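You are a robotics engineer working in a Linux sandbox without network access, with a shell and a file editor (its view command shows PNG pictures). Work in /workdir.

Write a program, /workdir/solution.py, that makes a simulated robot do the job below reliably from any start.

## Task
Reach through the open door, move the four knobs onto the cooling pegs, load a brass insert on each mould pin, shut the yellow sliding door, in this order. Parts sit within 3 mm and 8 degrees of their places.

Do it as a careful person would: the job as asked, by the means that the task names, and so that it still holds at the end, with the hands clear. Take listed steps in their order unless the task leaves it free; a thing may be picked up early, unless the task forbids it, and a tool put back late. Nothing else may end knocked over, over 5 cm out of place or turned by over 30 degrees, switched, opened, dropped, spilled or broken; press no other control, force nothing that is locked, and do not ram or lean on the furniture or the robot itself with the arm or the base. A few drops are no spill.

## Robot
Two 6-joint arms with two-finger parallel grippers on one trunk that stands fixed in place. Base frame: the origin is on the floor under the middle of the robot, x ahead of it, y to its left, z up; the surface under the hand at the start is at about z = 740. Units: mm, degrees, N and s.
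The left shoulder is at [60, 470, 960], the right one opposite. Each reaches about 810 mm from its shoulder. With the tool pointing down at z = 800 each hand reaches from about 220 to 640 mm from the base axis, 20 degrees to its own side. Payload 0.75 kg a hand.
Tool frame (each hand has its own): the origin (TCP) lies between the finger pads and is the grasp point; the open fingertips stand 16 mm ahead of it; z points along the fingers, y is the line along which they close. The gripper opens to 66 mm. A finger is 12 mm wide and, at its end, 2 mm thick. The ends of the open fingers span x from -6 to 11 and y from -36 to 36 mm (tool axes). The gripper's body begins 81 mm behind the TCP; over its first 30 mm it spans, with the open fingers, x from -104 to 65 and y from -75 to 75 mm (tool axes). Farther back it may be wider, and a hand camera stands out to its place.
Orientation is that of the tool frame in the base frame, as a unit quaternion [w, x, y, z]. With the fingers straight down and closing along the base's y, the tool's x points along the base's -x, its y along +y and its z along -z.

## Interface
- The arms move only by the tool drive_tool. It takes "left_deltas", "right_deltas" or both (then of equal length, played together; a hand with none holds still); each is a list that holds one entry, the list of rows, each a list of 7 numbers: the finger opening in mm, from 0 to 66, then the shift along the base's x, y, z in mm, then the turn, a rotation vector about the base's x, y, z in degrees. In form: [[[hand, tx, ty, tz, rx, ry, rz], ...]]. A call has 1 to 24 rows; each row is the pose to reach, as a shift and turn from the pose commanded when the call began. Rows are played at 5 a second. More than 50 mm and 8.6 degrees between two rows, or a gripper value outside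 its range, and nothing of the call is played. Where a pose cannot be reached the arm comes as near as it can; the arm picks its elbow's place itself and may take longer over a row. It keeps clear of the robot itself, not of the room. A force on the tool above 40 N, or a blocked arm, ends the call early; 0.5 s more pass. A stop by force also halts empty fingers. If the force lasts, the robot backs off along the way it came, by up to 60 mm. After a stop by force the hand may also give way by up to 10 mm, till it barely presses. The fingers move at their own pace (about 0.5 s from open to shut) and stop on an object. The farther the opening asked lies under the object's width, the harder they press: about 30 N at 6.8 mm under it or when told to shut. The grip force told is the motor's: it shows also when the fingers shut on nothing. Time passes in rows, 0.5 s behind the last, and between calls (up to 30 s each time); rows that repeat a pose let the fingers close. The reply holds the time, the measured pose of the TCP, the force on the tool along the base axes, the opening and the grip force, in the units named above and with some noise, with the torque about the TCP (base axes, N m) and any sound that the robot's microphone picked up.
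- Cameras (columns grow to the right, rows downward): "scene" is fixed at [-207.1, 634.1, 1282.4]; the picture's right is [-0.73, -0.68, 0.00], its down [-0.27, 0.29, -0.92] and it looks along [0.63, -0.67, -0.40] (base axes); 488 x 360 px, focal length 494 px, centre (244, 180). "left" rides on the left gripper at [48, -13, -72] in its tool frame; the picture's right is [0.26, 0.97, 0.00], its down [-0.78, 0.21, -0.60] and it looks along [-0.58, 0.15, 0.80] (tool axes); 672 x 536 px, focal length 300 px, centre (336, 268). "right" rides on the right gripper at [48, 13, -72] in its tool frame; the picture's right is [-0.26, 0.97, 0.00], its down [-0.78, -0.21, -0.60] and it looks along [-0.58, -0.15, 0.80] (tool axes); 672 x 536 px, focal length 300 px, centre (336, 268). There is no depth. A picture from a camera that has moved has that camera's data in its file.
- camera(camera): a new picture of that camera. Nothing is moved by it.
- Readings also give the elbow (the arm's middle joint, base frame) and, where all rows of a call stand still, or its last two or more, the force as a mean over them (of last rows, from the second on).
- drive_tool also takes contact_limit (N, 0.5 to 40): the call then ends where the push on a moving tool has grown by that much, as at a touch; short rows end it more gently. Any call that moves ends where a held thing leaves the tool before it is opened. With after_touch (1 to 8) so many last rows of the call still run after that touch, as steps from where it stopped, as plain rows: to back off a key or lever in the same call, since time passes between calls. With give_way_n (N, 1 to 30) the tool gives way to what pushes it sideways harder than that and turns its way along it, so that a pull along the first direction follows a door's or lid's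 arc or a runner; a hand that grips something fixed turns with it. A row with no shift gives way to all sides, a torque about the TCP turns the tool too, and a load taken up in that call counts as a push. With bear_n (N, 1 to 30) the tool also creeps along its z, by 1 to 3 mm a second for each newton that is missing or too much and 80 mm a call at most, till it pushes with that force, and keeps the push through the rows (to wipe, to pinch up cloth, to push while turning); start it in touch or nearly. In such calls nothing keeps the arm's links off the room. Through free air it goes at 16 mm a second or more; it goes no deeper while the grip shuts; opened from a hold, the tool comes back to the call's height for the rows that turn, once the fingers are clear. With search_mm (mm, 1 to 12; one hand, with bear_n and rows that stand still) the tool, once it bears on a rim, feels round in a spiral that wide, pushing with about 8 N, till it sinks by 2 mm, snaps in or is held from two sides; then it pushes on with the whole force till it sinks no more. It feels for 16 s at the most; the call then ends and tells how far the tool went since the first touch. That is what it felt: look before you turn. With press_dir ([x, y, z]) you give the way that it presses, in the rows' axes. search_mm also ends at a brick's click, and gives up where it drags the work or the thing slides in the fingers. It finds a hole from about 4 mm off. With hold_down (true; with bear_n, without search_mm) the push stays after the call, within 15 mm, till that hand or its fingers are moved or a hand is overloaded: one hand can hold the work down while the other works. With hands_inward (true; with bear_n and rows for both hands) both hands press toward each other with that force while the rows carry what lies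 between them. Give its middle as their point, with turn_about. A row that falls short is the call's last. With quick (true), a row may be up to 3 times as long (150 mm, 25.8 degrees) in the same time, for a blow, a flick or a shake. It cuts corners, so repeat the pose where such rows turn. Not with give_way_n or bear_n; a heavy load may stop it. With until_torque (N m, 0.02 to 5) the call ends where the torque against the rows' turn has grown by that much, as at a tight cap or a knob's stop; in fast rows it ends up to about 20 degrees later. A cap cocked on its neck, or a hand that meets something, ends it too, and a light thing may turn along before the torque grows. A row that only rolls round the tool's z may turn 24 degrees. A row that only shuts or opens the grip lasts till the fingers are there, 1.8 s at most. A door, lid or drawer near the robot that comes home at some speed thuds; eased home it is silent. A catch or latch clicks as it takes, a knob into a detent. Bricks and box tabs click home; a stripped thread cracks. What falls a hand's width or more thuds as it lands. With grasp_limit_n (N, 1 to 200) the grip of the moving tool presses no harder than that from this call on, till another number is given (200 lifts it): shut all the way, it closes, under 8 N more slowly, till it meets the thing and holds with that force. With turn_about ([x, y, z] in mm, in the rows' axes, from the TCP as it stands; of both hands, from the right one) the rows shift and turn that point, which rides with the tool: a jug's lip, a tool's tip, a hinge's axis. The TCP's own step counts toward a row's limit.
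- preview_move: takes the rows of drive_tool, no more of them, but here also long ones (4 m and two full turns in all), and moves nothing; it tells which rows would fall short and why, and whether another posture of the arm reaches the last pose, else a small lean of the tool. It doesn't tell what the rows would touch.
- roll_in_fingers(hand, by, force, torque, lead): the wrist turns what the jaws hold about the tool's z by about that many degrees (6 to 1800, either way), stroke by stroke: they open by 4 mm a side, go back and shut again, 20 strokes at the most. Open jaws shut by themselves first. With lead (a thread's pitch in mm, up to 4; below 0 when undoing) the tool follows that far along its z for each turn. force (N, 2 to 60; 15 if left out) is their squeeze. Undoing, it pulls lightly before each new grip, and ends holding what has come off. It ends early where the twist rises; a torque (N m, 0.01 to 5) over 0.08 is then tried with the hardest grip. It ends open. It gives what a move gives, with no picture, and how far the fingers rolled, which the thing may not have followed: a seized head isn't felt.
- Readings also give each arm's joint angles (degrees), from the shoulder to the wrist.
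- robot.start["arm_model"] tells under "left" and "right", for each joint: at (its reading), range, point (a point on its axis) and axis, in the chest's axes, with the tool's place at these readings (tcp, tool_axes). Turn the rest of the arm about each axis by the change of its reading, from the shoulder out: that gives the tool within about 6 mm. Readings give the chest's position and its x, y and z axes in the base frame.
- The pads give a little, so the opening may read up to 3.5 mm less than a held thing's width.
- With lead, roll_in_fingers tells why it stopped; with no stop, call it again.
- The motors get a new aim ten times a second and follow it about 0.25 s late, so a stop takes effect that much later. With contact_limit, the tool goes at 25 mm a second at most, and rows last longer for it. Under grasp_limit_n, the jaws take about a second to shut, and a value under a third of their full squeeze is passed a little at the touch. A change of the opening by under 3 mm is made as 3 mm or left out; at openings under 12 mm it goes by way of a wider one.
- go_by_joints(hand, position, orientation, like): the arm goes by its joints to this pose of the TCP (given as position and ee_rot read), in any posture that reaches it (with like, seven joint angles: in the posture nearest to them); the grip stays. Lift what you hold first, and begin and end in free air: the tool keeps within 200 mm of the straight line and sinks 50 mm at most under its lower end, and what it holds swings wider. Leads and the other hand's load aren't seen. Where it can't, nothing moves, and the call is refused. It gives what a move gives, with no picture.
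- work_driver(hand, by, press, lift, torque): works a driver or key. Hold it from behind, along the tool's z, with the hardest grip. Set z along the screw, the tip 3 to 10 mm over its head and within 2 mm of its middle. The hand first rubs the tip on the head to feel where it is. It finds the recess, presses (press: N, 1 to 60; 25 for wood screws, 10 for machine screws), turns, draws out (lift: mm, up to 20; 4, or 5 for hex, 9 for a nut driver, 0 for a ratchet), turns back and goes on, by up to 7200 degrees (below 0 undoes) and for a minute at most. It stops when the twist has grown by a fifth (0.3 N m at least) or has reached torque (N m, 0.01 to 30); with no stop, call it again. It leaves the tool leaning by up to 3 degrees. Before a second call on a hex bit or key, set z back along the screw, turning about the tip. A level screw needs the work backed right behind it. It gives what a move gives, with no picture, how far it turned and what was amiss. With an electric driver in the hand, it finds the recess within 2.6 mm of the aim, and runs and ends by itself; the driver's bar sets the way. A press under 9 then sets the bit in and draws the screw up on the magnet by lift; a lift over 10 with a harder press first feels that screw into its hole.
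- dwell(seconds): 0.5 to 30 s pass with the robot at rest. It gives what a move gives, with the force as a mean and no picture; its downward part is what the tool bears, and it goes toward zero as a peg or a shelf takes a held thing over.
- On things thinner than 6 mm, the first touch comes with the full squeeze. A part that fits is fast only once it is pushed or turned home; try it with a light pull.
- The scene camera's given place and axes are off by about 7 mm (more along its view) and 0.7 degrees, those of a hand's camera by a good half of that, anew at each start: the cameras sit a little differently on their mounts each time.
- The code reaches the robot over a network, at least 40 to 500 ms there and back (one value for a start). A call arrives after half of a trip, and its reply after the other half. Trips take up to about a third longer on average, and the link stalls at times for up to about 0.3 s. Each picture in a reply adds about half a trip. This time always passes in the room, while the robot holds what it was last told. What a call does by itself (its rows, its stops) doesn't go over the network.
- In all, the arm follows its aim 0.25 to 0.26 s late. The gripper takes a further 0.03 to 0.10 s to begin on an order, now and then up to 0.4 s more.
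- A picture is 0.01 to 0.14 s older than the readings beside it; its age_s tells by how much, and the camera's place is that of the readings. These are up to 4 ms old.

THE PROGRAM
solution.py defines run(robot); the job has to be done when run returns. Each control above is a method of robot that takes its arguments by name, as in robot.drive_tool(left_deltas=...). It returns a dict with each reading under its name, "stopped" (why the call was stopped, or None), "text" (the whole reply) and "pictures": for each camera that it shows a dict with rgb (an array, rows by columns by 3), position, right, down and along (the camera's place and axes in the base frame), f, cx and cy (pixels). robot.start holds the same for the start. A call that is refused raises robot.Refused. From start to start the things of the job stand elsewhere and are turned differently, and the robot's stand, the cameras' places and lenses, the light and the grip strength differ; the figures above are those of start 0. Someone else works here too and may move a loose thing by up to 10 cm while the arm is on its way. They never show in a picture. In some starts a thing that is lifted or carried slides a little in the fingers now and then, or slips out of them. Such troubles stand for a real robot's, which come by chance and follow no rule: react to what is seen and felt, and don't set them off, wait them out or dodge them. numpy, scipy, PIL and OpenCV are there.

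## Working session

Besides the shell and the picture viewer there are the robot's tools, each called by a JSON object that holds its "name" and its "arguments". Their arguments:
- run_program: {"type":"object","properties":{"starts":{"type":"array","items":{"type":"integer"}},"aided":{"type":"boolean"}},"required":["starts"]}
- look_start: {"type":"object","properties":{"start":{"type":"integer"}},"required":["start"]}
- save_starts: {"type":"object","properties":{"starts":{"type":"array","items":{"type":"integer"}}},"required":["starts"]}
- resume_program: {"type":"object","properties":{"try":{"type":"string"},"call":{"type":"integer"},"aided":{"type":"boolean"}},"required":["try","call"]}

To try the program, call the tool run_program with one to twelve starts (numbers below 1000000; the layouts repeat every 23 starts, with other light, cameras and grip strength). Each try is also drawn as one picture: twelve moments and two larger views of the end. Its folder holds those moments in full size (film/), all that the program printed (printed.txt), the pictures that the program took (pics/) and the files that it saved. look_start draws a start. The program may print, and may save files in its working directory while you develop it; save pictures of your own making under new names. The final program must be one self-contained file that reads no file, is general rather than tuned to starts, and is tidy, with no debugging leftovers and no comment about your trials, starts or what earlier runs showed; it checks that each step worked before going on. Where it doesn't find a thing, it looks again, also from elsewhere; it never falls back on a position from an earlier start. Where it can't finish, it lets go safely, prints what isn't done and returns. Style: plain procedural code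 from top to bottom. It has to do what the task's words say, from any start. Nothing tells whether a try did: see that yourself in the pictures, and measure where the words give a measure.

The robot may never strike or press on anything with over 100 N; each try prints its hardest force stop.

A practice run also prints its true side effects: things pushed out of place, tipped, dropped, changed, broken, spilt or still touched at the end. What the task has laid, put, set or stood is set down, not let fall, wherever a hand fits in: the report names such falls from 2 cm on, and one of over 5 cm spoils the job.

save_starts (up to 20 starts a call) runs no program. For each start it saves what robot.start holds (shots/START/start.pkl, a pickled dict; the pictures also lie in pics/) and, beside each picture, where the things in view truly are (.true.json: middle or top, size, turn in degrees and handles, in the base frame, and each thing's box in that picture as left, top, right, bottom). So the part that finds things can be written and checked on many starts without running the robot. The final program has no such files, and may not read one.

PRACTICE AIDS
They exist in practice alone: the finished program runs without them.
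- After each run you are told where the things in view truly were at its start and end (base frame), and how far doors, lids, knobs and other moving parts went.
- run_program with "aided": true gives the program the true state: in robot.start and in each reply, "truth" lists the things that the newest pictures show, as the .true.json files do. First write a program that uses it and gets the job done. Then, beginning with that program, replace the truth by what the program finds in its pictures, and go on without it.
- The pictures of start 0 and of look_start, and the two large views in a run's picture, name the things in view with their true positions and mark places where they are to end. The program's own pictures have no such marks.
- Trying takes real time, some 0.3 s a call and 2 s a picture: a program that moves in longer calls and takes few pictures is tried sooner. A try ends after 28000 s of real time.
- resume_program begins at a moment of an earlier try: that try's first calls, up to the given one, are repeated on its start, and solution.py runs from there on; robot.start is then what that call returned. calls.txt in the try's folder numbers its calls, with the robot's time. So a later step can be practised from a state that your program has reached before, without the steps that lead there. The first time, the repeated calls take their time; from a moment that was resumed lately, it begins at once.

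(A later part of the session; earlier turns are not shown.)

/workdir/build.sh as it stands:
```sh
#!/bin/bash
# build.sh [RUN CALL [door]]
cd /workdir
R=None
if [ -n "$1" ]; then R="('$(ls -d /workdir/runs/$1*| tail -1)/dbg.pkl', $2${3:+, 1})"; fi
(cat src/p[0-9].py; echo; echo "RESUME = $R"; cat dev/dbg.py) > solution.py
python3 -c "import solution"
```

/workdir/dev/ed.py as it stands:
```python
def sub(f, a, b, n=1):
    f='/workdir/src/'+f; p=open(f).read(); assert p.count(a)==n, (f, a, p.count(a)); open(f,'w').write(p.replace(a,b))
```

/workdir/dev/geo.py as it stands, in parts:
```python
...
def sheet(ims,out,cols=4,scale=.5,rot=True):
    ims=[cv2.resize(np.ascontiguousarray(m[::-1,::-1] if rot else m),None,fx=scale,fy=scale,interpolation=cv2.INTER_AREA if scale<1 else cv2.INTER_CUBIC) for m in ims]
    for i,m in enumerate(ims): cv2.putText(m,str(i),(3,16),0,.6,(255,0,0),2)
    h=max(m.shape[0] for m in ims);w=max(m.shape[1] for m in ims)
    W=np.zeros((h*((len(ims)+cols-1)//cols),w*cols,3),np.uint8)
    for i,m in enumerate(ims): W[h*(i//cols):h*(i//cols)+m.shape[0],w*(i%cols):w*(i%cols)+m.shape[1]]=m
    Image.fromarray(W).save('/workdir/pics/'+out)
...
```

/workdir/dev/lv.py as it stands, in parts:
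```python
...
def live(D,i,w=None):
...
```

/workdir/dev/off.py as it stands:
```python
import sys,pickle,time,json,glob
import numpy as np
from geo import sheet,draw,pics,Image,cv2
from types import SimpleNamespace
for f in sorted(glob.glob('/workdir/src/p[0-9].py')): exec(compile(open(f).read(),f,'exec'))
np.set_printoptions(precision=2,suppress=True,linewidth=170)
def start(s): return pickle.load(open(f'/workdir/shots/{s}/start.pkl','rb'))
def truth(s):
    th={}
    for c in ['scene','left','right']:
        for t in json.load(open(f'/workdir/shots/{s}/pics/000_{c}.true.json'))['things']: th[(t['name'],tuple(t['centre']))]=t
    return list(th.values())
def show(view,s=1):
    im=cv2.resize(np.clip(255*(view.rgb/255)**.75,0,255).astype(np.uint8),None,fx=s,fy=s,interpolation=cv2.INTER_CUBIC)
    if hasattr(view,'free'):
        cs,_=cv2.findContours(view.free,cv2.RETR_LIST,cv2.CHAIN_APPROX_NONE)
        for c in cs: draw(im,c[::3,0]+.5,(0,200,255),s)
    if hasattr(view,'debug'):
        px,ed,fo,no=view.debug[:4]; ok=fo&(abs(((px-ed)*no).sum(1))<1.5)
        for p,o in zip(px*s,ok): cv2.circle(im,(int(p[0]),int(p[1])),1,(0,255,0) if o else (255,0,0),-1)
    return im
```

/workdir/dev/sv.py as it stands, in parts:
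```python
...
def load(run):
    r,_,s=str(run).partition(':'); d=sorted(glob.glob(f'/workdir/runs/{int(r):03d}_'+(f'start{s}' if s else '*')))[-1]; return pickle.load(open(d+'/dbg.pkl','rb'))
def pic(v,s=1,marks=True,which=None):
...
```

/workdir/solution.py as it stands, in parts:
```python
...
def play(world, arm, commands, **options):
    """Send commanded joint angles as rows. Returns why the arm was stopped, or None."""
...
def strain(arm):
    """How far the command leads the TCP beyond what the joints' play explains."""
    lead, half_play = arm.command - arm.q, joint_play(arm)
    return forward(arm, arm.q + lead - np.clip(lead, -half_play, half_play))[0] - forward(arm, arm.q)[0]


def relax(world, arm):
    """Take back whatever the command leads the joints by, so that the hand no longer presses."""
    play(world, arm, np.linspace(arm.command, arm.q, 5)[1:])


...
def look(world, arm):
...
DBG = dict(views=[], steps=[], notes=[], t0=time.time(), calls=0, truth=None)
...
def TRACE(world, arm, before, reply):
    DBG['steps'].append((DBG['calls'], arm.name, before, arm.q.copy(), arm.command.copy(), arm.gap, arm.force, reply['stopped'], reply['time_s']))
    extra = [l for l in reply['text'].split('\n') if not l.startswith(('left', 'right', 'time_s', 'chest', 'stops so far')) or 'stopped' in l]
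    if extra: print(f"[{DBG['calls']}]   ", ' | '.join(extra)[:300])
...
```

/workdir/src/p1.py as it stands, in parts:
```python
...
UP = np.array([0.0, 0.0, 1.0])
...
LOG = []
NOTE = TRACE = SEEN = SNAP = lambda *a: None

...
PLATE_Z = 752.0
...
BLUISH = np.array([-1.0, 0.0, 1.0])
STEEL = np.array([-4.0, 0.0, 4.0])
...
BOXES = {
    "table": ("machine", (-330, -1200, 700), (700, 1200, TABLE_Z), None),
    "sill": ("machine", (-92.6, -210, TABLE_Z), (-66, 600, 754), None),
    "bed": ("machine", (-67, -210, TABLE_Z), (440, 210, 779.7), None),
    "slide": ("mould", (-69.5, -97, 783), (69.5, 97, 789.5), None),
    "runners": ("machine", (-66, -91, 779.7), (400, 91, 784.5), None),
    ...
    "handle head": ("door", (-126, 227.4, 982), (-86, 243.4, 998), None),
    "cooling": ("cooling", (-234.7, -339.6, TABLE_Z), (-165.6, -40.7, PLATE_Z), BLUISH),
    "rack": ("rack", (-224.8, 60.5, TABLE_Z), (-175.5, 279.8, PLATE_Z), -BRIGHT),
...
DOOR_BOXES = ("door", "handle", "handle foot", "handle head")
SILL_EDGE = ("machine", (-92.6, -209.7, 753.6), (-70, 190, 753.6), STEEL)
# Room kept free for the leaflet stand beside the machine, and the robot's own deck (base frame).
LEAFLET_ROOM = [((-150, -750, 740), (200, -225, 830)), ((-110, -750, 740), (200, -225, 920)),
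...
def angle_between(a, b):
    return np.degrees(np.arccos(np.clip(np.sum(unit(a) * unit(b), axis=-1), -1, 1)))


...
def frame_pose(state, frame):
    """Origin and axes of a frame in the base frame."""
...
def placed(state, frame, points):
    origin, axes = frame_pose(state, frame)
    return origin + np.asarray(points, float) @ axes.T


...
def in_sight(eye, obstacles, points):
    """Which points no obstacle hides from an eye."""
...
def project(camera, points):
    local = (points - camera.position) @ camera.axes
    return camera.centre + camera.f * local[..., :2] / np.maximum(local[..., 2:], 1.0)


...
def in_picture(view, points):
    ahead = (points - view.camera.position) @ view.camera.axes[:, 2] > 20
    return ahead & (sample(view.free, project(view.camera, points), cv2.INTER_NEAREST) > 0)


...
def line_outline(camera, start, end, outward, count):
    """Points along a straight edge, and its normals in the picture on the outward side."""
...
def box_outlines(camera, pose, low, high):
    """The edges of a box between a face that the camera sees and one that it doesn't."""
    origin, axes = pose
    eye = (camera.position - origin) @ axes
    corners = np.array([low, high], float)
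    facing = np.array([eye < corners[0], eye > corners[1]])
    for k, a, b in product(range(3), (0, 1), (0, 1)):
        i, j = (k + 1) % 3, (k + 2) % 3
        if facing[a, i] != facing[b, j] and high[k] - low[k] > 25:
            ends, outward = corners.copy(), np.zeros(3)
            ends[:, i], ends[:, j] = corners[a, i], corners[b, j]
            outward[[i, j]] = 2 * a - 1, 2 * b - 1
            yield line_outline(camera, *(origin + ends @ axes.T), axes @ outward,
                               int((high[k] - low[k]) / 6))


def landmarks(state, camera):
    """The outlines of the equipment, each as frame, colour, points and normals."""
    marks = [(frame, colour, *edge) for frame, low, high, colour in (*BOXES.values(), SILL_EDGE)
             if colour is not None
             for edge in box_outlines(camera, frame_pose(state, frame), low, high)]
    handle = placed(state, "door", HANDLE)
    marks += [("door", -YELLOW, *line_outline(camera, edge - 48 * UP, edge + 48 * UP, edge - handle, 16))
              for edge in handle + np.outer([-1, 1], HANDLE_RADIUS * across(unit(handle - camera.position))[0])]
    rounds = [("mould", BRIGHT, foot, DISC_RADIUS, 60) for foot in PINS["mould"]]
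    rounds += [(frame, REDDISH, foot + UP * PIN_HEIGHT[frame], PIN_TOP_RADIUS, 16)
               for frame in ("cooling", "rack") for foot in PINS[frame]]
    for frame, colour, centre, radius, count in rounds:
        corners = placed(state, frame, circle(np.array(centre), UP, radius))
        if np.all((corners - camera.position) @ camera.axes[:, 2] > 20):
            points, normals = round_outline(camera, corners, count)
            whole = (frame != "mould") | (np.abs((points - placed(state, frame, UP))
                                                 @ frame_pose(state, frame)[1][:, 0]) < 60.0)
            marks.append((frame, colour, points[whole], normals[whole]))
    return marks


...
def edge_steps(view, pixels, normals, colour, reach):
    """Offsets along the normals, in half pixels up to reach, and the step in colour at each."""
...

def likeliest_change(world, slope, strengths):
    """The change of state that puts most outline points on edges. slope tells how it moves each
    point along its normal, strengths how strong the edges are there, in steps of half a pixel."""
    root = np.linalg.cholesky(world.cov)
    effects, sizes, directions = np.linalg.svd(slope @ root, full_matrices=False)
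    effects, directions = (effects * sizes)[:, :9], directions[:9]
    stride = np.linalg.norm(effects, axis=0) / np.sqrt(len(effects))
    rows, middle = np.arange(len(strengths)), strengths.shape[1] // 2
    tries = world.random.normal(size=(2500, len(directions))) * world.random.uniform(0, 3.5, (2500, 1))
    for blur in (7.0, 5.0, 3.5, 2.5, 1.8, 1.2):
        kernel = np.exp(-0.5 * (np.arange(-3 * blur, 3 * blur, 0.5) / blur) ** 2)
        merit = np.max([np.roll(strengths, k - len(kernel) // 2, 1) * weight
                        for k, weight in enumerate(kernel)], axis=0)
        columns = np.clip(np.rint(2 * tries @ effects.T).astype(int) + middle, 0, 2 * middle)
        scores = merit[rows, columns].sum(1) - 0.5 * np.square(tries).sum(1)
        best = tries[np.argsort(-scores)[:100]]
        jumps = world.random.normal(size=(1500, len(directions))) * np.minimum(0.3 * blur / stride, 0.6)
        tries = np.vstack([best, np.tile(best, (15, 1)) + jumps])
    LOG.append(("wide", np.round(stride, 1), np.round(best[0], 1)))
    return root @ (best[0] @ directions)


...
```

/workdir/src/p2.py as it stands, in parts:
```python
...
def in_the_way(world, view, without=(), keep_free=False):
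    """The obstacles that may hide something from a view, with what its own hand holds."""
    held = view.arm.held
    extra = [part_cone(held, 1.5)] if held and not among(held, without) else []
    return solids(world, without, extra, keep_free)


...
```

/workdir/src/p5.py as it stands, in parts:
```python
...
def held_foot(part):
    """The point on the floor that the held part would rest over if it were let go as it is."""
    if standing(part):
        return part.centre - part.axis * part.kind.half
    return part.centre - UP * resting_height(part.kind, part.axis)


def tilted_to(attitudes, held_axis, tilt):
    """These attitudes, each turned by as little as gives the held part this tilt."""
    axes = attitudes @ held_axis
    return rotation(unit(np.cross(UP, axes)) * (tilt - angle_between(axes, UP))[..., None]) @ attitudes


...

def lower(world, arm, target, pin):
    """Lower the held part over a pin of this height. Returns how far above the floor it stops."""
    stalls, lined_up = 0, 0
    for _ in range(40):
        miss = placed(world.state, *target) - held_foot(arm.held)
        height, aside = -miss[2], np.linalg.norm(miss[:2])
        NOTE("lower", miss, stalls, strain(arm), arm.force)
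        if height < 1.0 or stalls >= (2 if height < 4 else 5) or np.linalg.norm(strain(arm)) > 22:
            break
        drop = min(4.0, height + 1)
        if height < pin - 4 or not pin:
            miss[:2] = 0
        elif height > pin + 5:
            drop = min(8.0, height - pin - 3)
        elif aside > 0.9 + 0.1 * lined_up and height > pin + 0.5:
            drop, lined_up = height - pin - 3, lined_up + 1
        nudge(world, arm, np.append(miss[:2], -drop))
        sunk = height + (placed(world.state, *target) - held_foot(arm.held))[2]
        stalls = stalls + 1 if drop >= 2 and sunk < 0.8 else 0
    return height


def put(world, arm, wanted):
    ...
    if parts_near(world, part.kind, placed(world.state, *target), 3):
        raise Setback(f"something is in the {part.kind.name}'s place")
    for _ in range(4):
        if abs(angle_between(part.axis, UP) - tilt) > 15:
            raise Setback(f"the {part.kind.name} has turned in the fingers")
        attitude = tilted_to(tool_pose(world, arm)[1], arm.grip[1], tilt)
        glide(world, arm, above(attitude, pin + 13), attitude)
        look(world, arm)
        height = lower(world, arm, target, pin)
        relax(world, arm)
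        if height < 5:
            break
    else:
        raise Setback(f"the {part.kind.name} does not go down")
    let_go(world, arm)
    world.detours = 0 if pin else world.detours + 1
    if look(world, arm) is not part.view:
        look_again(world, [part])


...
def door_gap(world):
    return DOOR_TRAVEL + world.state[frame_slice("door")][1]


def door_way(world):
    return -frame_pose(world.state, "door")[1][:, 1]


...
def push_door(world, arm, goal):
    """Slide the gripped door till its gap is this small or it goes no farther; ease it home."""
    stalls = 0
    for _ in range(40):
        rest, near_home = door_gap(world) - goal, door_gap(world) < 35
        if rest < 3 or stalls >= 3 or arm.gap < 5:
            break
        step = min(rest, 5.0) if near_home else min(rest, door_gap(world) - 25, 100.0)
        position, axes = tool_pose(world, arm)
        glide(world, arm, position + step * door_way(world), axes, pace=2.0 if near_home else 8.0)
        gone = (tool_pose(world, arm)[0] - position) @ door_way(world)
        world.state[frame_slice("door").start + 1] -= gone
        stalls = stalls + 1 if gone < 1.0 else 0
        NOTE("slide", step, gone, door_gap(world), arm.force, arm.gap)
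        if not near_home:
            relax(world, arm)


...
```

View /workdir/pics/sv.png

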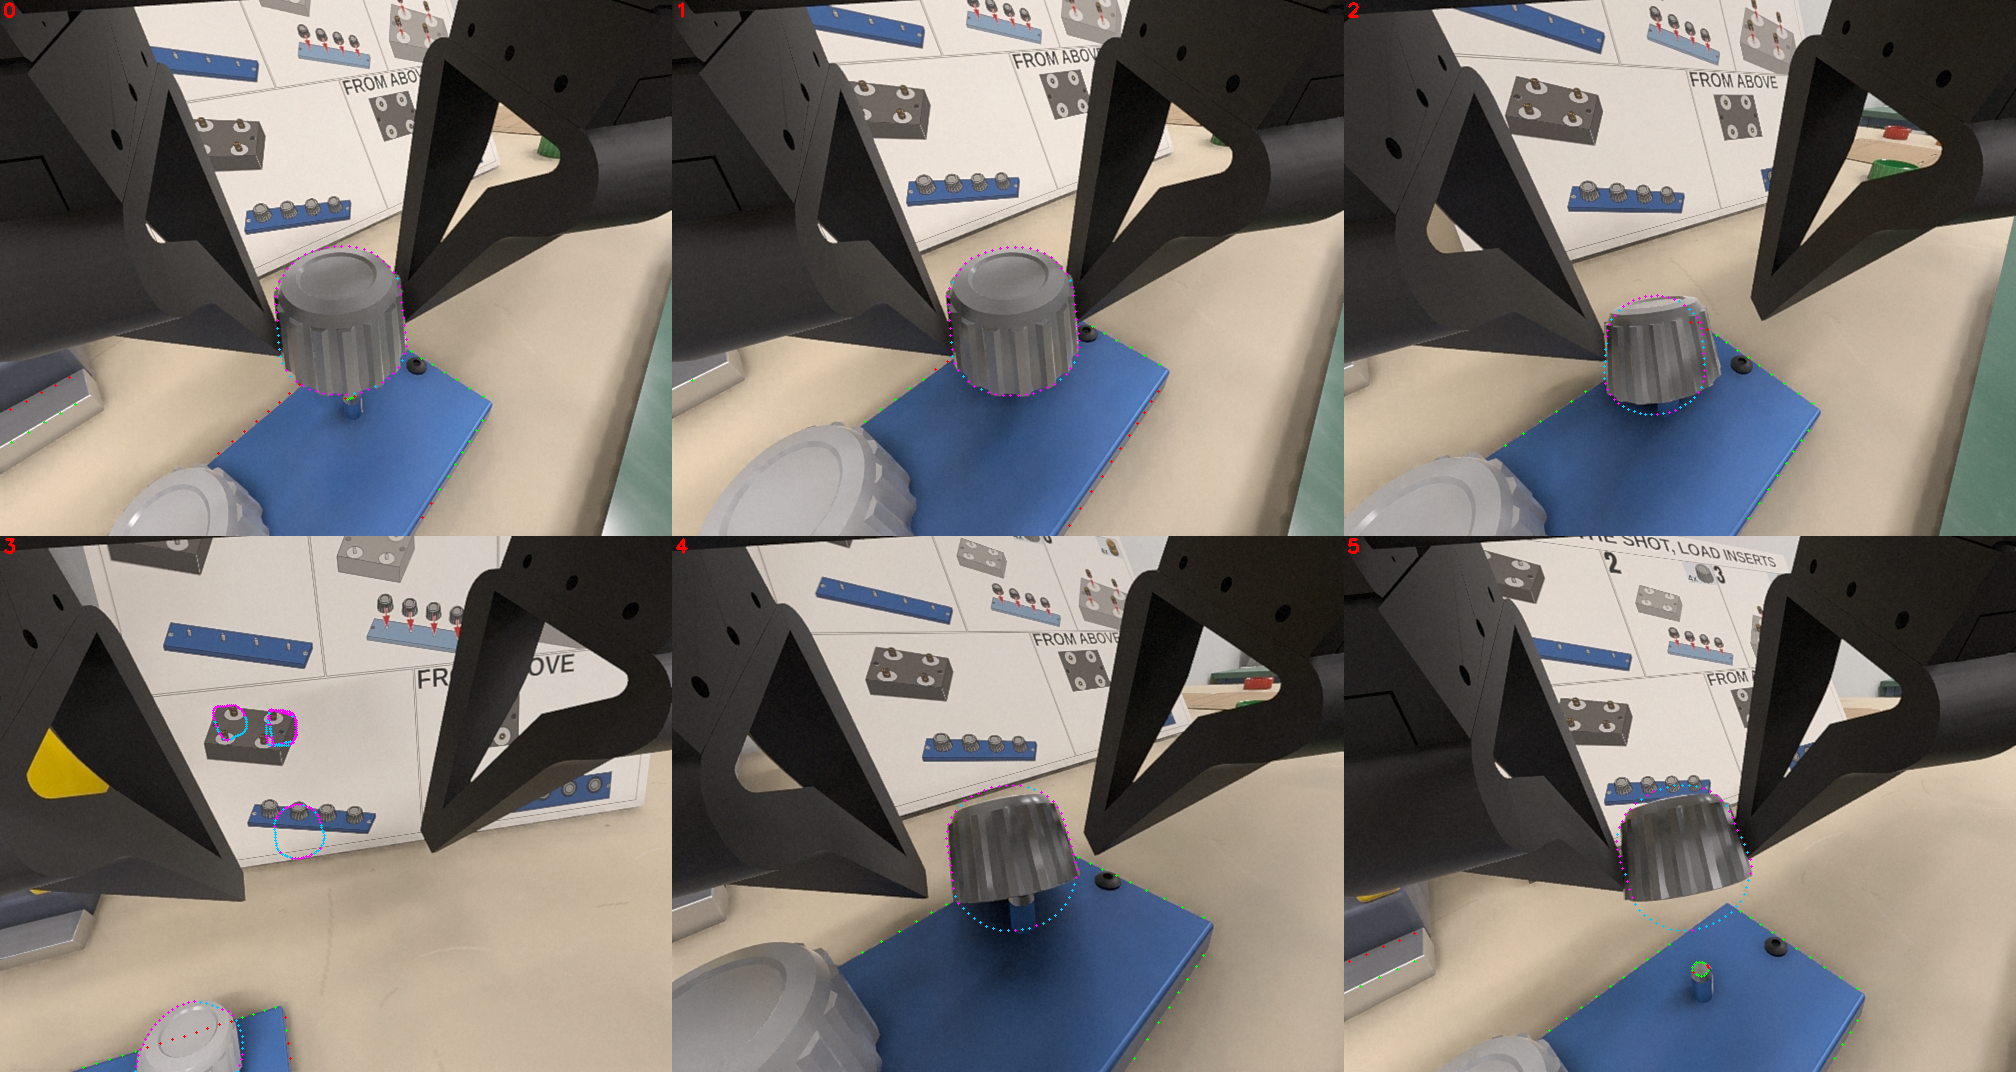

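```bash
cd /workdir/dev; cat > zv.py <<'E'
# zv.py RUN:START x0 y0 w h scale views...   (crop in the sheet's rotated coordinates)
from sv import *
D=load(sys.argv[1]); x,y,w,h,s=map(int,sys.argv[2:7]); ims=[]
for i in sys.argv[7:]:
    im=pic(D['views'][int(i)],s)[::-1,::-1][y*s:(y+h)*s,x*s:(x+w)*s][::-1,::-1]; ims.append(np.ascontiguousarray(im))
sheet(ims,'sv.png',cols=2,scale=1)
E
python3 zv.py 15:0 170 230 340 300 3 25 26 72 73; cat lv.py
```

```text
# logged views as live objects
from off import *
from sv import load
def live(D,i,w=None):
    v=D['views'][i]
    if w is None: w=new_world(SimpleNamespace(start=D['start']))
    w.state=v['state'].copy(); w.cov=v['cov'].copy(); arm=w.arms[v['arm']=='right']; arm.q=v['q']; arm.gap=v['gap']
    raw=cv2.imdecode(v['jpg'],1)
    view=SimpleNamespace(arm=arm,q=v['q'],gap=v['gap'],f=v['f'],centre=v['centre'],rgb=cv2.GaussianBlur(raw.astype(np.float32),(0,0),0.7))
    w.parts=[]
    for a in w.arms: a.held=None
    for k,c,ax,h in v['parts']:
        p=SimpleNamespace(kind=KNOB if k=='knob' else INSERT,centre=c.copy(),axis=ax.copy(),doubt=0,distance=np.inf,view=None); w.parts.append(p)
        if h and v['grip'] is not None: arm.held=p; arm.grip=v['grip']
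    set_camera(w,view); view.likeness={kind.name: likeness(view, kind) for kind in (KNOB, INSERT)}
    return w,view,v
def truths(w,v,name):
    th=v['truth'] or []; door=[t for t in th if 'door' in t['name']]
    return [(np.array(t['centre'],float),t) for t in th if name in t['name']]
```

View /workdir/pics/sv.png

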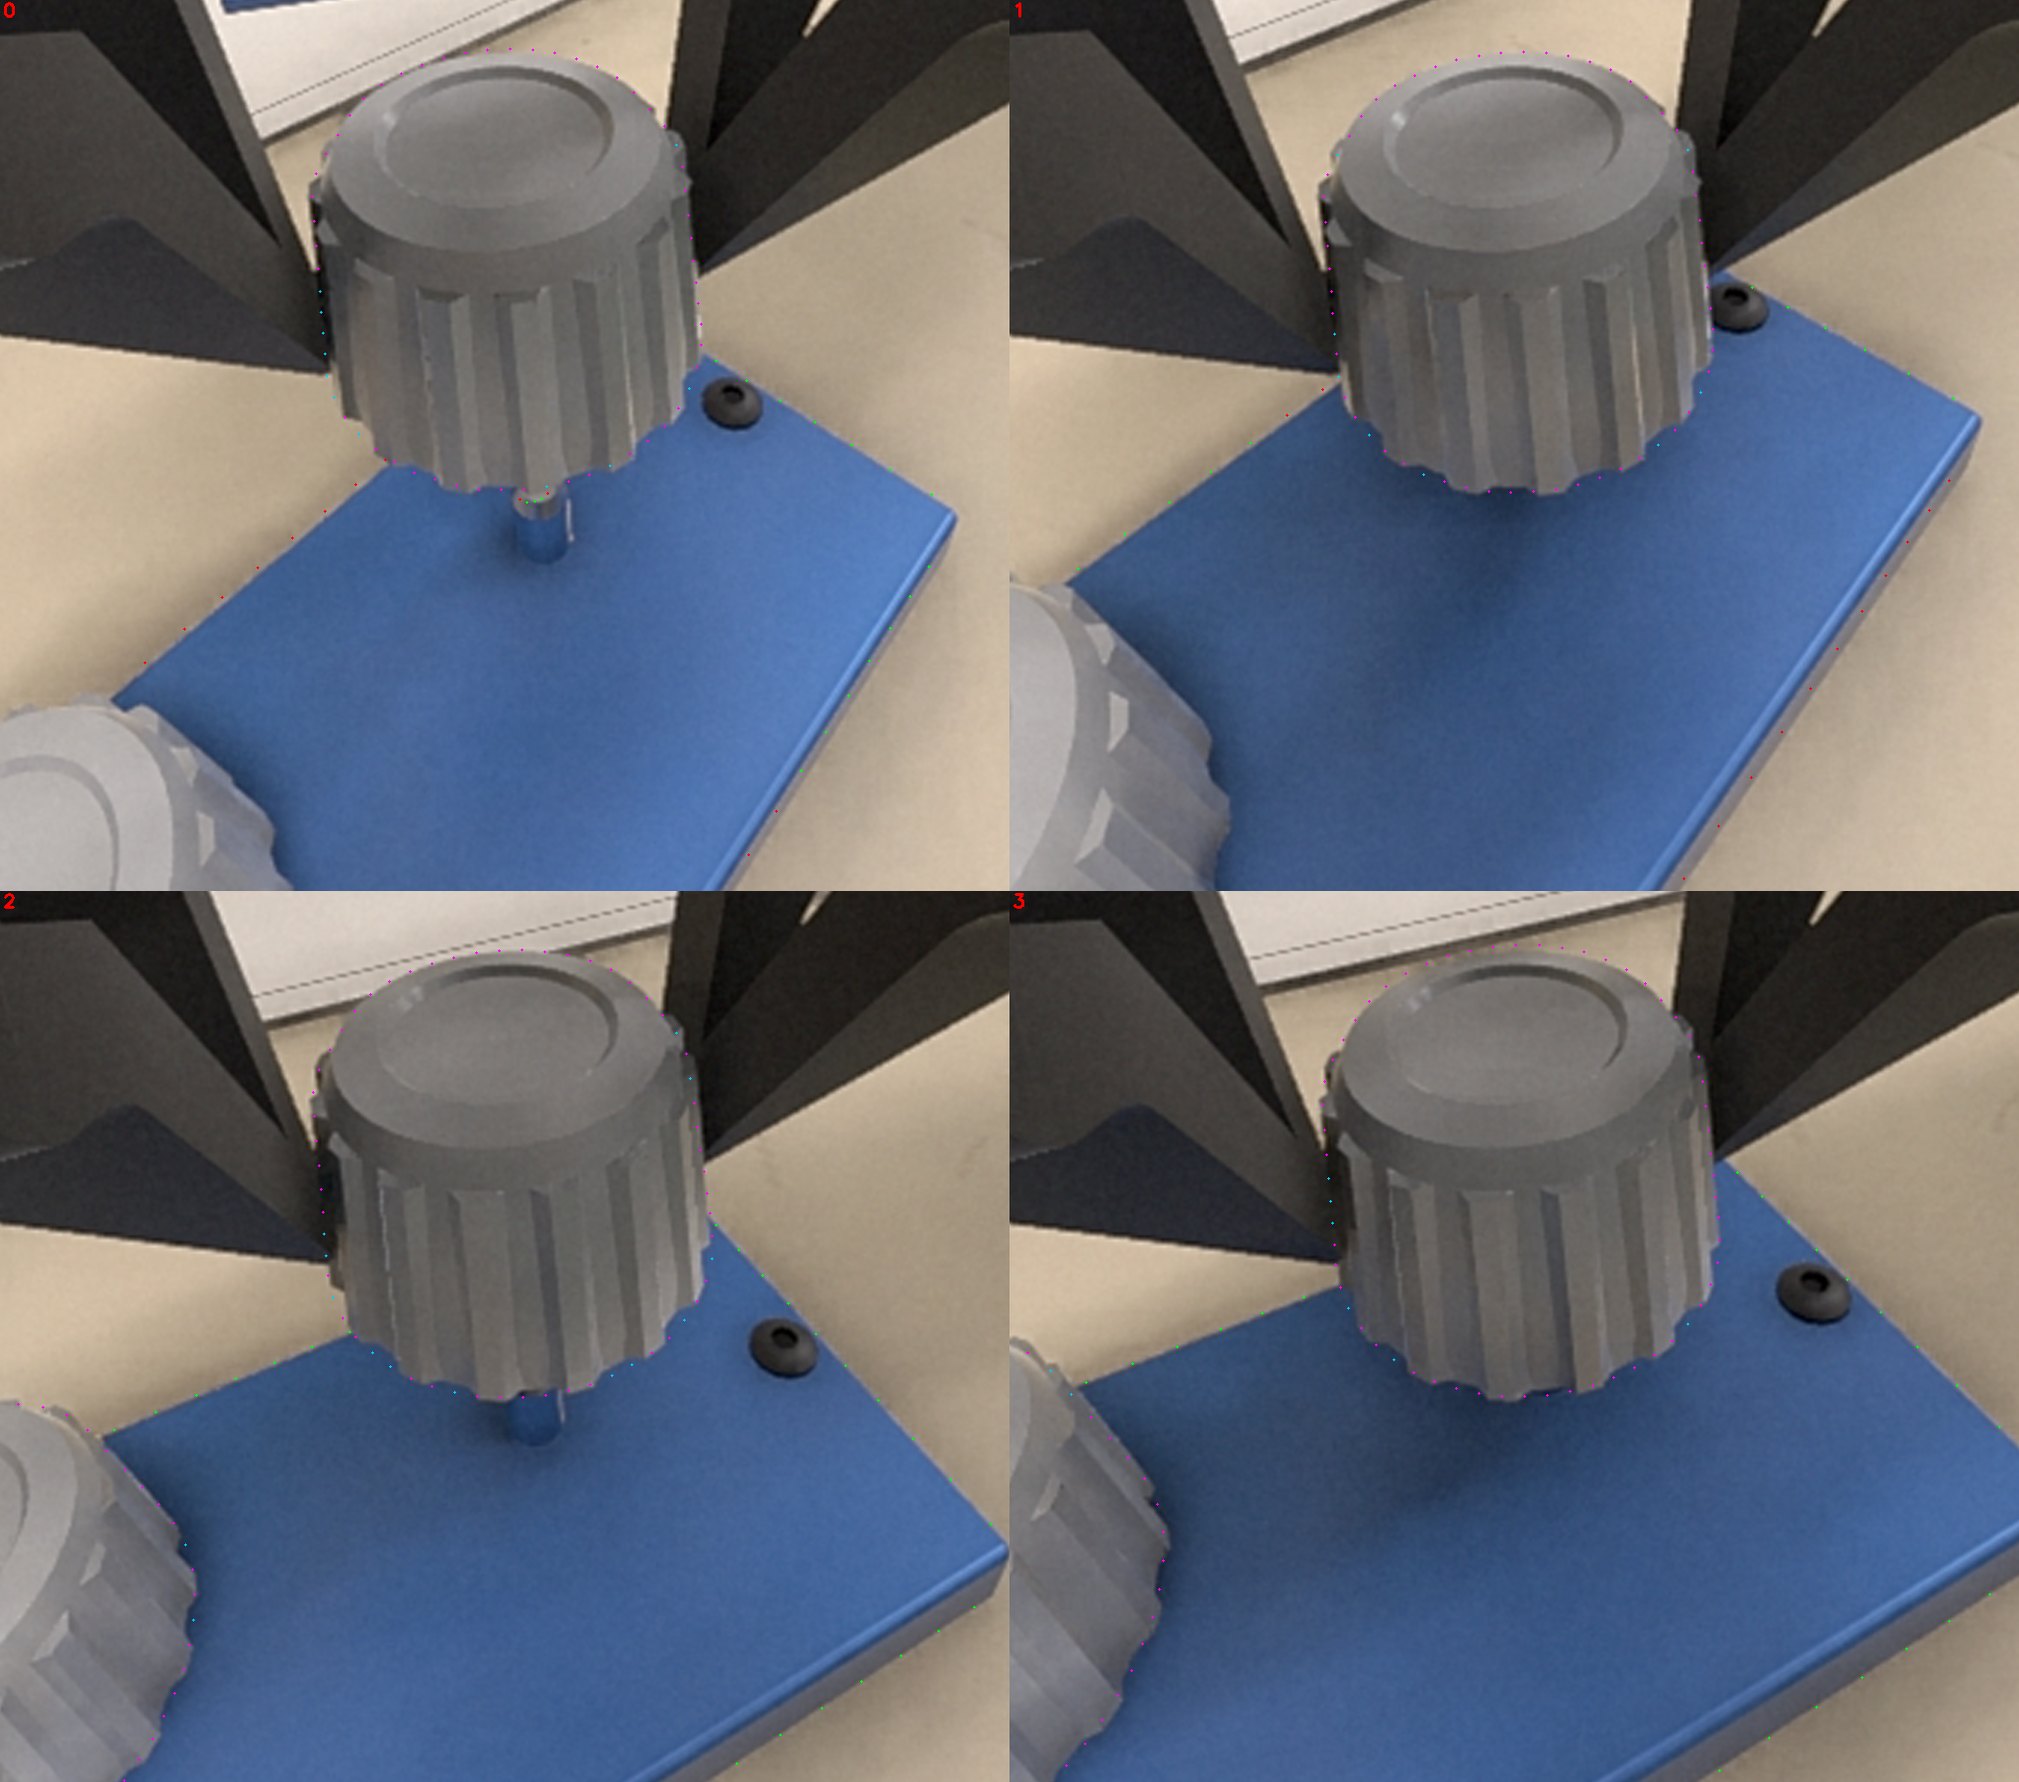

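```bash
cd /workdir/dev; cat > t35.py <<'E'
from lv import *
res={}
for run in ('15:0','15:3','13','12'):
    D=load(run); w=None
    for i in range(len(D['views'])):
        w,view,v=live(D,i,w); cam=view.camera
        w.leaflet_back=0
        ob=in_the_way(w,view,keep_free=True)
        for name in ('cooling','rack','mould'):
            fr,lo,hi,col=BOXES[name]; o,ax=frame_pose(w.state,fr); eye=(cam.position-o)@ax
            for k in (0,1):
              for side in (0,1):
                sg=2*side-1; c=(lo,hi)[side][k]
                ang=np.degrees(np.arctan2((eye[k]-c)*sg,eye[2]-hi[2]))
                for lev,z in (('top',hi[2]),('bot',lo[2])):
                    if lev=='bot' and ang<0: continue
                    a=np.array(lo,float); b=np.array(hi,float); a[k]=b[k]=c; a[2]=b[2]=z
                    out=np.zeros(3); out[k]=sg
                    P,N=line_outline(cam,o+ax@a,o+ax@b,ax@out,40)
                    sh=in_picture(view,P); 
                    if sh.sum()<8: continue
                    sh[sh]=in_sight(cam.position,ob,P[sh]); d=np.linalg.norm(P-cam.position,axis=1); sh&=d<260
                    if sh.sum()<8: continue
                    off,st=edge_steps(view,project(cam,P[sh]),N[sh],col,4.)
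                    m=st.mean(0); j=m.argmax()
                    res.setdefault((name,lev,int(np.floor(ang/10))*10 if ang>0 else -1),[]).append((m[j],off[j]*d[sh].mean()/view.f))
for k in sorted(res):
    r=np.array(res[k]); print(k,len(r),'strength',np.percentile(r[:,0],[10,50,90]),'off mm',np.percentile(r[:,1],[10,50,90]))
E
python3 t35.py
```

```text
('cooling', 'bot', 0) 39 strength [0.4 0.5 0.5] off mm [-1.9 -0.4  0. ]
('cooling', 'bot', 10) 14 strength [0.3 0.4 0.4] off mm [-3.6 -2.2 -0.4]
('cooling', 'bot', 20) 3 strength [0.3 0.3 0.3] off mm [-3.6 -3.5 -1. ]
('cooling', 'bot', 30) 2 strength [0.2 0.3 0.3] off mm [-0.2 -0.1 -0. ]
('cooling', 'bot', 40) 4 strength [0.3 0.3 0.3] off mm [-0.2  0.   0. ]
('cooling', 'top', -1) 184 strength [0.4 0.5 0.5] off mm [-0.4  0.   0. ]
('cooling', 'top', 0) 40 strength [0.4 0.5 0.5] off mm [0.  0.8 1.6]
('cooling', 'top', 10) 18 strength [0.3 0.4 0.5] off mm [0.3 0.6 2.2]
('cooling', 'top', 20) 3 strength [0.4 0.4 0.4] off mm [0.8 0.8 0.8]
('cooling', 'top', 30) 2 strength [0.3 0.3 0.4] off mm [0.6 0.9 1.1]
('cooling', 'top', 40) 4 strength [0.3 0.3 0.3] off mm [0.9 1.1 1.4]
('mould', 'bot', 0) 32 strength [0.1 0.3 0.6] off mm [-2.8  0.   0.3]
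('mould', 'bot', 10) 27 strength [0.1 0.3 0.6] off mm [0.  0.3 0.9]
('mould', 'bot', 20) 6 strength [0.1 0.2 0.4] off mm [-0.4 -0.2  1.7]
('mould', 'bot', 30) 7 strength [0.1 0.4 0.6] off mm [0.  0.  2.4]
('mould', 'bot', 40) 5 strength [0.4 0.7 0.7] off mm [0.1 0.4 0.6]
('mould', 'bot', 50) 14 strength [0.3 0.7 0.9] off mm [0.  0.2 0.4]
('mould', 'bot', 60) 10 strength [0.2 0.5 1.1] off mm [-0.3  0.   0. ]
('mould', 'bot', 70) 15 strength [0.5 0.9 1. ] off mm [-0.2  0.   0.1]
('mould', 'bot', 80) 4 strength [1.  1.1 1.1] off mm [-0.3 -0.1  0. ]
('mould', 'bot', 90) 2 strength [1.  1.  1.1] off mm [-0.2 -0.1 -0. ]
('mould', 'bot', 100) 1 strength [0.4 0.4 0.4] off mm [-0.6 -0.6 -0.6]
('mould', 'bot', 150) 1 strength [0.2 0.2 0.2] off mm [-0.6 -0.6 -0.6]
('mould', 'top', -1) 321 strength [0.1 0.3 0.5] off mm [-0.8  0.   0.4]
('mould', 'top', 0) 38 strength [0.2 0.3 0.5] off mm [0.  0.8 1.3]
('mould', 'top', 10) 31 strength [0.1 0.3 0.4] off mm [-2.2  0.5  1.1]
('mould', 'top', 20) 7 strength [0.1 0.1 0.1] off mm [-1.4  2.   2.9]
('mould', 'top', 30) 5 strength [-0.  -0.   0.2] off mm [-1.4 -1.   0.9]
('mould', 'top', 40) 6 strength [0.1 0.2 0.4] off mm [-1.2 -1.   0.3]
('mould', 'top', 50) 12 strength [-0.   0.1  0.3] off mm [-3.2 -0.7 -0. ]
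('mould', 'top', 60) 4 strength [0.3 0.7 0.7] off mm [-0.4 -0.3 -0.3]
('mould', 'top', 70) 6 strength [-0.   0.2  0.5] off mm [-1.6  0.3  1.2]
('mould', 'top', 80) 1 strength [0.5 0.5 0.5] off mm [0.3 0.3 0.3]
('mould', 'top', 90) 2 strength [0.  0.1 0.1] off mm [1.3 1.6 1.9]
('mould', 'top', 100) 1 strength [0.3 0.3 0.3] off mm [-2.8 -2.8 -2.8]
('mould', 'top', 150) 1 strength [0.2 0.2 0.2] off mm [-2.2 -2.2 -2.2]
('rack', 'bot', 0) 16 strength [0.3 0.4 0.5] off mm [-0.6  0.   1.9]
('rack', 'bot', 10) 15 strength [0.2 0.4 0.4] off mm [-0.2  0.2  2.4]
('rack', 'bot', 20) 15 strength [0.2 0.5 0.5] off mm [-0.4  0.   1.2]
('rack', 'bot', 30) 10 strength [0.4 0.7 0.7] off mm [-0.  0.  0.]
('rack', 'bot', 40) 5 strength [0.6 0.6 0.6] off mm [-0.5  0.   0.2]
('rack', 'bot', 50) 2 strength [0.6 0.6 0.7] off mm [-0.2 -0.1 -0. ]
('rack', 'top', -1) 85 strength [0.2 0.4 0.6] off mm [-0.4  0.   0.4]
('rack', 'top', 0) 16 strength [0.3 0.4 0.6] off mm [0.5 0.9 2.6]
('rack', 'top', 10) 15 strength [0.1 0.1 0.3] off mm [0.1 2.4 3.3]
('rack', 'top', 20) 16 strength [0.1 0.1 0.2] off mm [-1.6  1.   3.3]
('rack', 'top', 30) 10 strength [0.  0.1 0.2] off mm [-1.3 -1.1 -0.7]
('rack', 'top', 40) 5 strength [-0.   0.1  0.2] off mm [-0.6 -0.3  2.2]
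('rack', 'top', 50) 2 strength [-0.  0.  0.] off mm [-0.5  0.6  1.7]
```

```bash
cd /workdir/dev; python3 - <<'E'
from ed import sub
sub('p1.py','''(-165.6, -40.7, PLATE_Z), BLUISH),''','''(-165.6, -40.7, PLATE_Z), None),''')
sub('p1.py','''SILL_EDGE = ("machine", (-92.6, -209.7, 753.6), (-70, 190, 753.6), STEEL)
''','''# Of these only the top serves as a landmark, as their sides mirror the table.
TOPS = (("machine", (-92.6, -209.7, 753.6), (-70, 190, 753.6), STEEL),
        ("cooling", (-234.9, -339.8, 750.7), (-165.4, -40.5, PLATE_Z), BLUISH))
''')
sub('p1.py','(*BOXES.values(), SILL_EDGE)','(*BOXES.values(), *TOPS)')
sub('p1.py','''    """The edges of a box between a face that the camera sees and one that it doesn't."""''',
'''    """The edges of a box between a face that the camera sees and one that it doesn't, except at
    the foot of a wall that it only grazes."""''')
sub('p1.py','''            outward[[i, j]] = 2 * a - 1, 2 * b - 1
            yield line_outline(camera, *(origin + ends @ axes.T), axes @ outward,
                               int((high[k] - low[k]) / 6))
''','''            outward[[i, j]] = 2 * a - 1, 2 * b - 1
            before, above = (eye - ends[0])[:2] @ outward[:2], eye[2] - high[2]
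            if outward[2] >= 0 or high[2] - low[2] < 3 or before > 0.45 * above:
                yield line_outline(camera, *(origin + ends @ axes.T), axes @ outward,
                                   int((high[k] - low[k]) / 6))
''')
sub('p5.py','''    """Lower the held part over a pin of this height. Returns how far above the floor it stops."""
    stalls, lined_up = 0, 0
    for _ in range(40):
        miss = placed(world.state, *target) - held_foot(arm.held)
        height, aside = -miss[2], np.linalg.norm(miss[:2])
        NOTE("lower", miss, stalls, strain(arm), arm.force)
        if height < 1.0 or stalls >= (2 if height < 4 else 5) or np.linalg.norm(strain(arm)) > 22:
            break
''','''    """Lower the held part over a pin of this height till it is down or bears on something."""
    stalls, lined_up, unloaded = 0, 0, arm.force[2]
    for _ in range(40):
        miss = placed(world.state, *target) - held_foot(arm.held) + SKEW(pin)
        height, aside = -miss[2], np.linalg.norm(miss[:2])
        NOTE("lower", miss, stalls, strain(arm), arm.force)
        if (height < 1.0 or stalls >= (2 if height < 4 else 4) or arm.force[2] - unloaded > 11
                or np.linalg.norm(strain(arm)) > 22):
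            break
''')
sub('p5.py','''        sunk = height + (placed(world.state, *target) - held_foot(arm.held))[2]
        stalls = stalls + 1 if drop >= 2 and sunk < 0.8 else 0
    return height
''','''        stalls = stalls + 1 if drop >= 2 and height - held_height(arm, target) < 0.8 else 0


def feel_for_pin(world, arm):
    """Bear lightly on the pin's tip and circle till the held part sinks over it."""
    relax(world, arm)
    play(world, arm, [arm.command] * 3, bear_n=6.0, search_mm=5.0, press_dir=[0.0, 0.0, -1.0])
    arm.command = arm.q.copy()
''')
sub('p5.py','''def tilted_to(''','''def held_height(arm, target):
    return held_foot(arm.held)[2] - target[1][2]


def tilted_to(''')
sub('p5.py','''        height = lower(world, arm, target, pin)
        relax(world, arm)
        if height < 5:
            break
''','''        lower(world, arm, target, pin)
        if pin and held_height(arm, target) > pin - 5:
            feel_for_pin(world, arm)
            NOTE("felt", placed(world.state, *target) - held_foot(arm.held), arm.force)
            lower(world, arm, target, 0.0)
        relax(world, arm)
        look(world, arm)
        NOTE("down", placed(world.state, *target) - held_foot(arm.held), arm.force)
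        if held_height(arm, target) < 5 and abs(angle_between(part.axis, UP) - tilt) < 12:
            break
''')
sub('p1.py','NOTE = TRACE','SKEW = lambda pin: 0\nNOTE = TRACE')
sub('p5.py','''    stalls = 0
    for _ in range(40):
        rest, near_home = door_gap(world) - goal, door_gap(world) < 35
        if rest < 3 or stalls >= 3 or arm.gap < 5:
            break
        step = min(rest, 5.0) if near_home else min(rest, door_gap(world) - 25, 100.0)
''','''    stalls = 0
    for _ in range(40):
        rest, near_home = door_gap(world) - goal, door_gap(world) < 35
        if rest < 3 or stalls >= 3 or (stalls and -arm.force @ door_way(world) > 20) or arm.gap < 5:
            break
        step = min(rest, 4.0) if near_home else min(rest, door_gap(world) - 25, 100.0)
''')
E
cd ..; ./build.sh 015_start0 118; cat >> solution.py <<'E'
def SKEW(pin):
    a=DBG['calls']*2.4 if 'sk' not in DBG or DBG['calls']-DBG['skc']>3 else DBG['sk']; DBG['sk']=a; DBG['skc']=DBG['calls']
    return np.array([3*np.cos(a),3*np.sin(a),0])*bool(pin)
E
python3 -c "
import pickle; D=pickle.load(open('runs/015_start0/dbg.pkl','rb')); print(sorted(D['snaps']))"; sed -n 115,120p runs/015_start0/calls.txt | cut -c1-150
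```

```text
[6, 20, 32, 47, 70, 86, 104, 118, 144, 183, 196, 212, 255, 258, 269, 300, 311, 331, 338, 350, 369, 383, 400, 412, 429, 435, 446, 464, 468, 477, 506]
115 223.8 s drive_tool
116 225.4 s drive_tool
117 227.9 s drive_tool
118 228.3 s camera
119 232.1 s drive_tool
120 236.1 s drive_tool
```

{"name": "resume_program", "arguments": {"try": "015_start0", "call": 118, "aided": true}}

```text
start 0: the program ran to its end; ended at 866 s after 296 calls; force stops 0; side effects: none; picture: runs/016_start0/film.png
truly, at the start (base frame, mm): fluted knob middle [456.0, 11.0, 849.0], turned -88.0 degrees; brass insert middle [387.0, 54.0, 763.0], turned 32.0 degrees; fluted knob middle [433.0, -54.0, 849.0], turned -90.0 degrees; brass insert middle [278.0, 313.0, 749.0], turned 17.0 degrees; fluted knob middle [517.0, 33.0, 849.0], turned -90.0 degrees; brass insert middle [363.0, 145.0, 747.0], turned -91.0 degrees; fluted knob middle [517.0, -54.0, 849.0], turned -90.0 degrees; brass insert middle [268.0, -87.0, 761.0], turned -102.0 degrees; yellow sliding door middle [394.0, 373.0, 1003.0], slid to 395.0 (shut 0.0, open 395.0)
truly, at the end (base frame, mm): fluted knob middle [282.0, -95.0, 766.0], turned -138.0 degrees; brass insert middle [433.0, 34.0, 844.0], turned -9.0 degrees; fluted knob middle [282.0, -235.0, 766.0], turned 178.0 degrees; brass insert middle [517.0, -54.0, 844.0], turned 103.0 degrees; fluted knob middle [282.0, -305.0, 766.0], turned 177.0 degrees; brass insert middle [517.0, 34.0, 844.0], turned 35.0 degrees; fluted knob middle [282.0, -165.0, 766.0], turned 155.0 degrees; brass insert middle [433.0, -53.0, 844.0], turned -111.0 degrees; yellow sliding door middle [394.0, -22.0, 1003.0], slid to -0.0 (shut 0.0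, open 395.0); leaflet middle [496.0, -494.0, 873.0], turned -96.0 degrees
truly, parts that move: yellow sliding door slides from 0 (shut) to 395 (open) mm: 395 at the start, -0 to 395 on the way, -0 at the end
45] view 47 left 32/63 11/11 0/0 22/22 23/23 K4 I4 held [ 4.1  0.4 14.4] -52.0 0.1 score 0.81 shown 1.00 ERR [-0.8 -0.4 -0.5] tilt 91 90
[345] put ('mould', (42.2, 43.6, 835.0)) 0.0 [ 0.8  0.1 -0.6]
[349] view 48 left 87/122 77/83 0/0 0/0 0/0 K4 I4 held [ 4.   0.6 14.4] -51.9 0.3 score 0.61 shown 1.00 ERR [-1.3 -0.3  0.4] tilt 2 1
[351] view 49 left 82/118 79/87 0/0 0/0 0/0 K4 I4 held [ 4.   0.5 14.5] -51.9 0.5 score 0.68 shown 1.00 ERR [-2.1 -0.6  0.8] tilt 0 1
[351] lower [  2.7   0.7 -25.8] 0 [ 0.5  0.4 -1.8] [ 0.  -1.3  1.6]
[352] lower [ -0.   -0.5 -19.9] 0 [0. 0. 0.] [-1.7  2.8  0.9]
[353] lower [ -0.6  -1.7 -14.5] 0 [ 0.2 -0.9 -0.1] [-4.5  8.9  1. ]
[354] lower [ -2.3   1.2 -14. ] 1 [-0.7 -1.5 -0. ] [-5.8  7.4  3.8]
[355] lower [ -2.5   1.6 -14. ] 2 [-2.7 -0.  -3.3] [ 1.  -2.3  6.2]
[356] lower [ -0.5   0.5 -14.3] 3 [-0.9 -0.2 -1.1] [ 4.9 -7.4  0.6]
[357] lower [ 2.1  0.3 -8.2] 0 [-0.1 -0.4 -0.2] [-0.4  3.6  2.1]
[358] lower [ 2.2  0.7 -3.4] 0 [-0.2 -0.  -0.2] [-3.6  7.   1.3]
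[359] lower [ 2.2  0.5 -2.1] 0 [ 0.1 -0.4  0.5] [-0.5  1.2  1.6]
[360] lower [ 2.   0.7 -0.6] 0 [ 0.3 -0.8  1.1] [-1.9  4.   3.1]
[362] view 50 left 20/45 69/86 0/0 0/0 0/0 K4 I4 held [ 4.4  0.7 15.2] -43.8 0.5 score 0.64 shown 1.00 ERR [-1.9  0.5 -0.8] tilt 8 2
[362] down [-0.4 -1.3 -0.2] [-1.8  3.3  0.1]
[365] view 51 left 88/148 72/81 0/0 0/0 0/0 K4 I4
[367] view 52 left 171/264 214/222 0/0 0/0 0/0 K4 I4
[369] view 53 left 208/300 231/240 14/14 0/0 0/0 K4 I4
[374] view 54 right 148/214 229/253 66/68 0/0 0/0 K4 I4
[376] view 55 right 141/180 174/192 73/73 0/0 0/0 K4 I4
[378] view 56 right 263/387 130/155 42/42 8/8 99/121 K4 I4
[378] door left [ 0.8 -0.4 -0.5] 420.0 395.0
[383] view 57 left 170/183 227/266 0/0 0/0 85/91 K4 I4
[388] handle gap 15.9
[389] slide 100.0 99.1 296.6 [-4.8  6.8  2.3] 15.9
[391] slide 100.0 100.8 195.8 [-4.1  7.3  4.5] 15.9
[393] slide 100.0 102.2 93.6 [-3.6  7.8  4. ] 15.9
[395] slide 68.6 67.8 25.8 [-4.6 10.3  4.1] 15.9
[397] slide 4.0 3.8 22.1 [-3.3  9.9  6.3] 15.9
[398] slide 4.0 4.8 17.3 [-2.8 10.5  5.2] 15.9
[399] slide 4.0 3.0 14.3 [-2.7  9.9  5.6] 15.9
[400] slide 4.0 4.5 9.8 [-3.1  9.6  5.4] 15.9
[401] slide 4.0 4.3 5.4 [-2.5  8.4  5.2] 15.9
[402]    heard: click
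[402] slide 4.0 3.6 1.8 [-3.9 10.5  5.9] 15.9
[403] slide 4.0 0.6 1.2 [-10.3  25.3   9.1] 15.9
[412] view 58 right 65/71 0/0 22/22 0/0 87/88 K4 I4
[412] door seen {'machine': (65, 71), 'mould': (0, 0), 'cooling': (22, 22), 'rack': (0, 0), 'door': (87, 88)} -0.6
Done.
real 300 cpu 31
```

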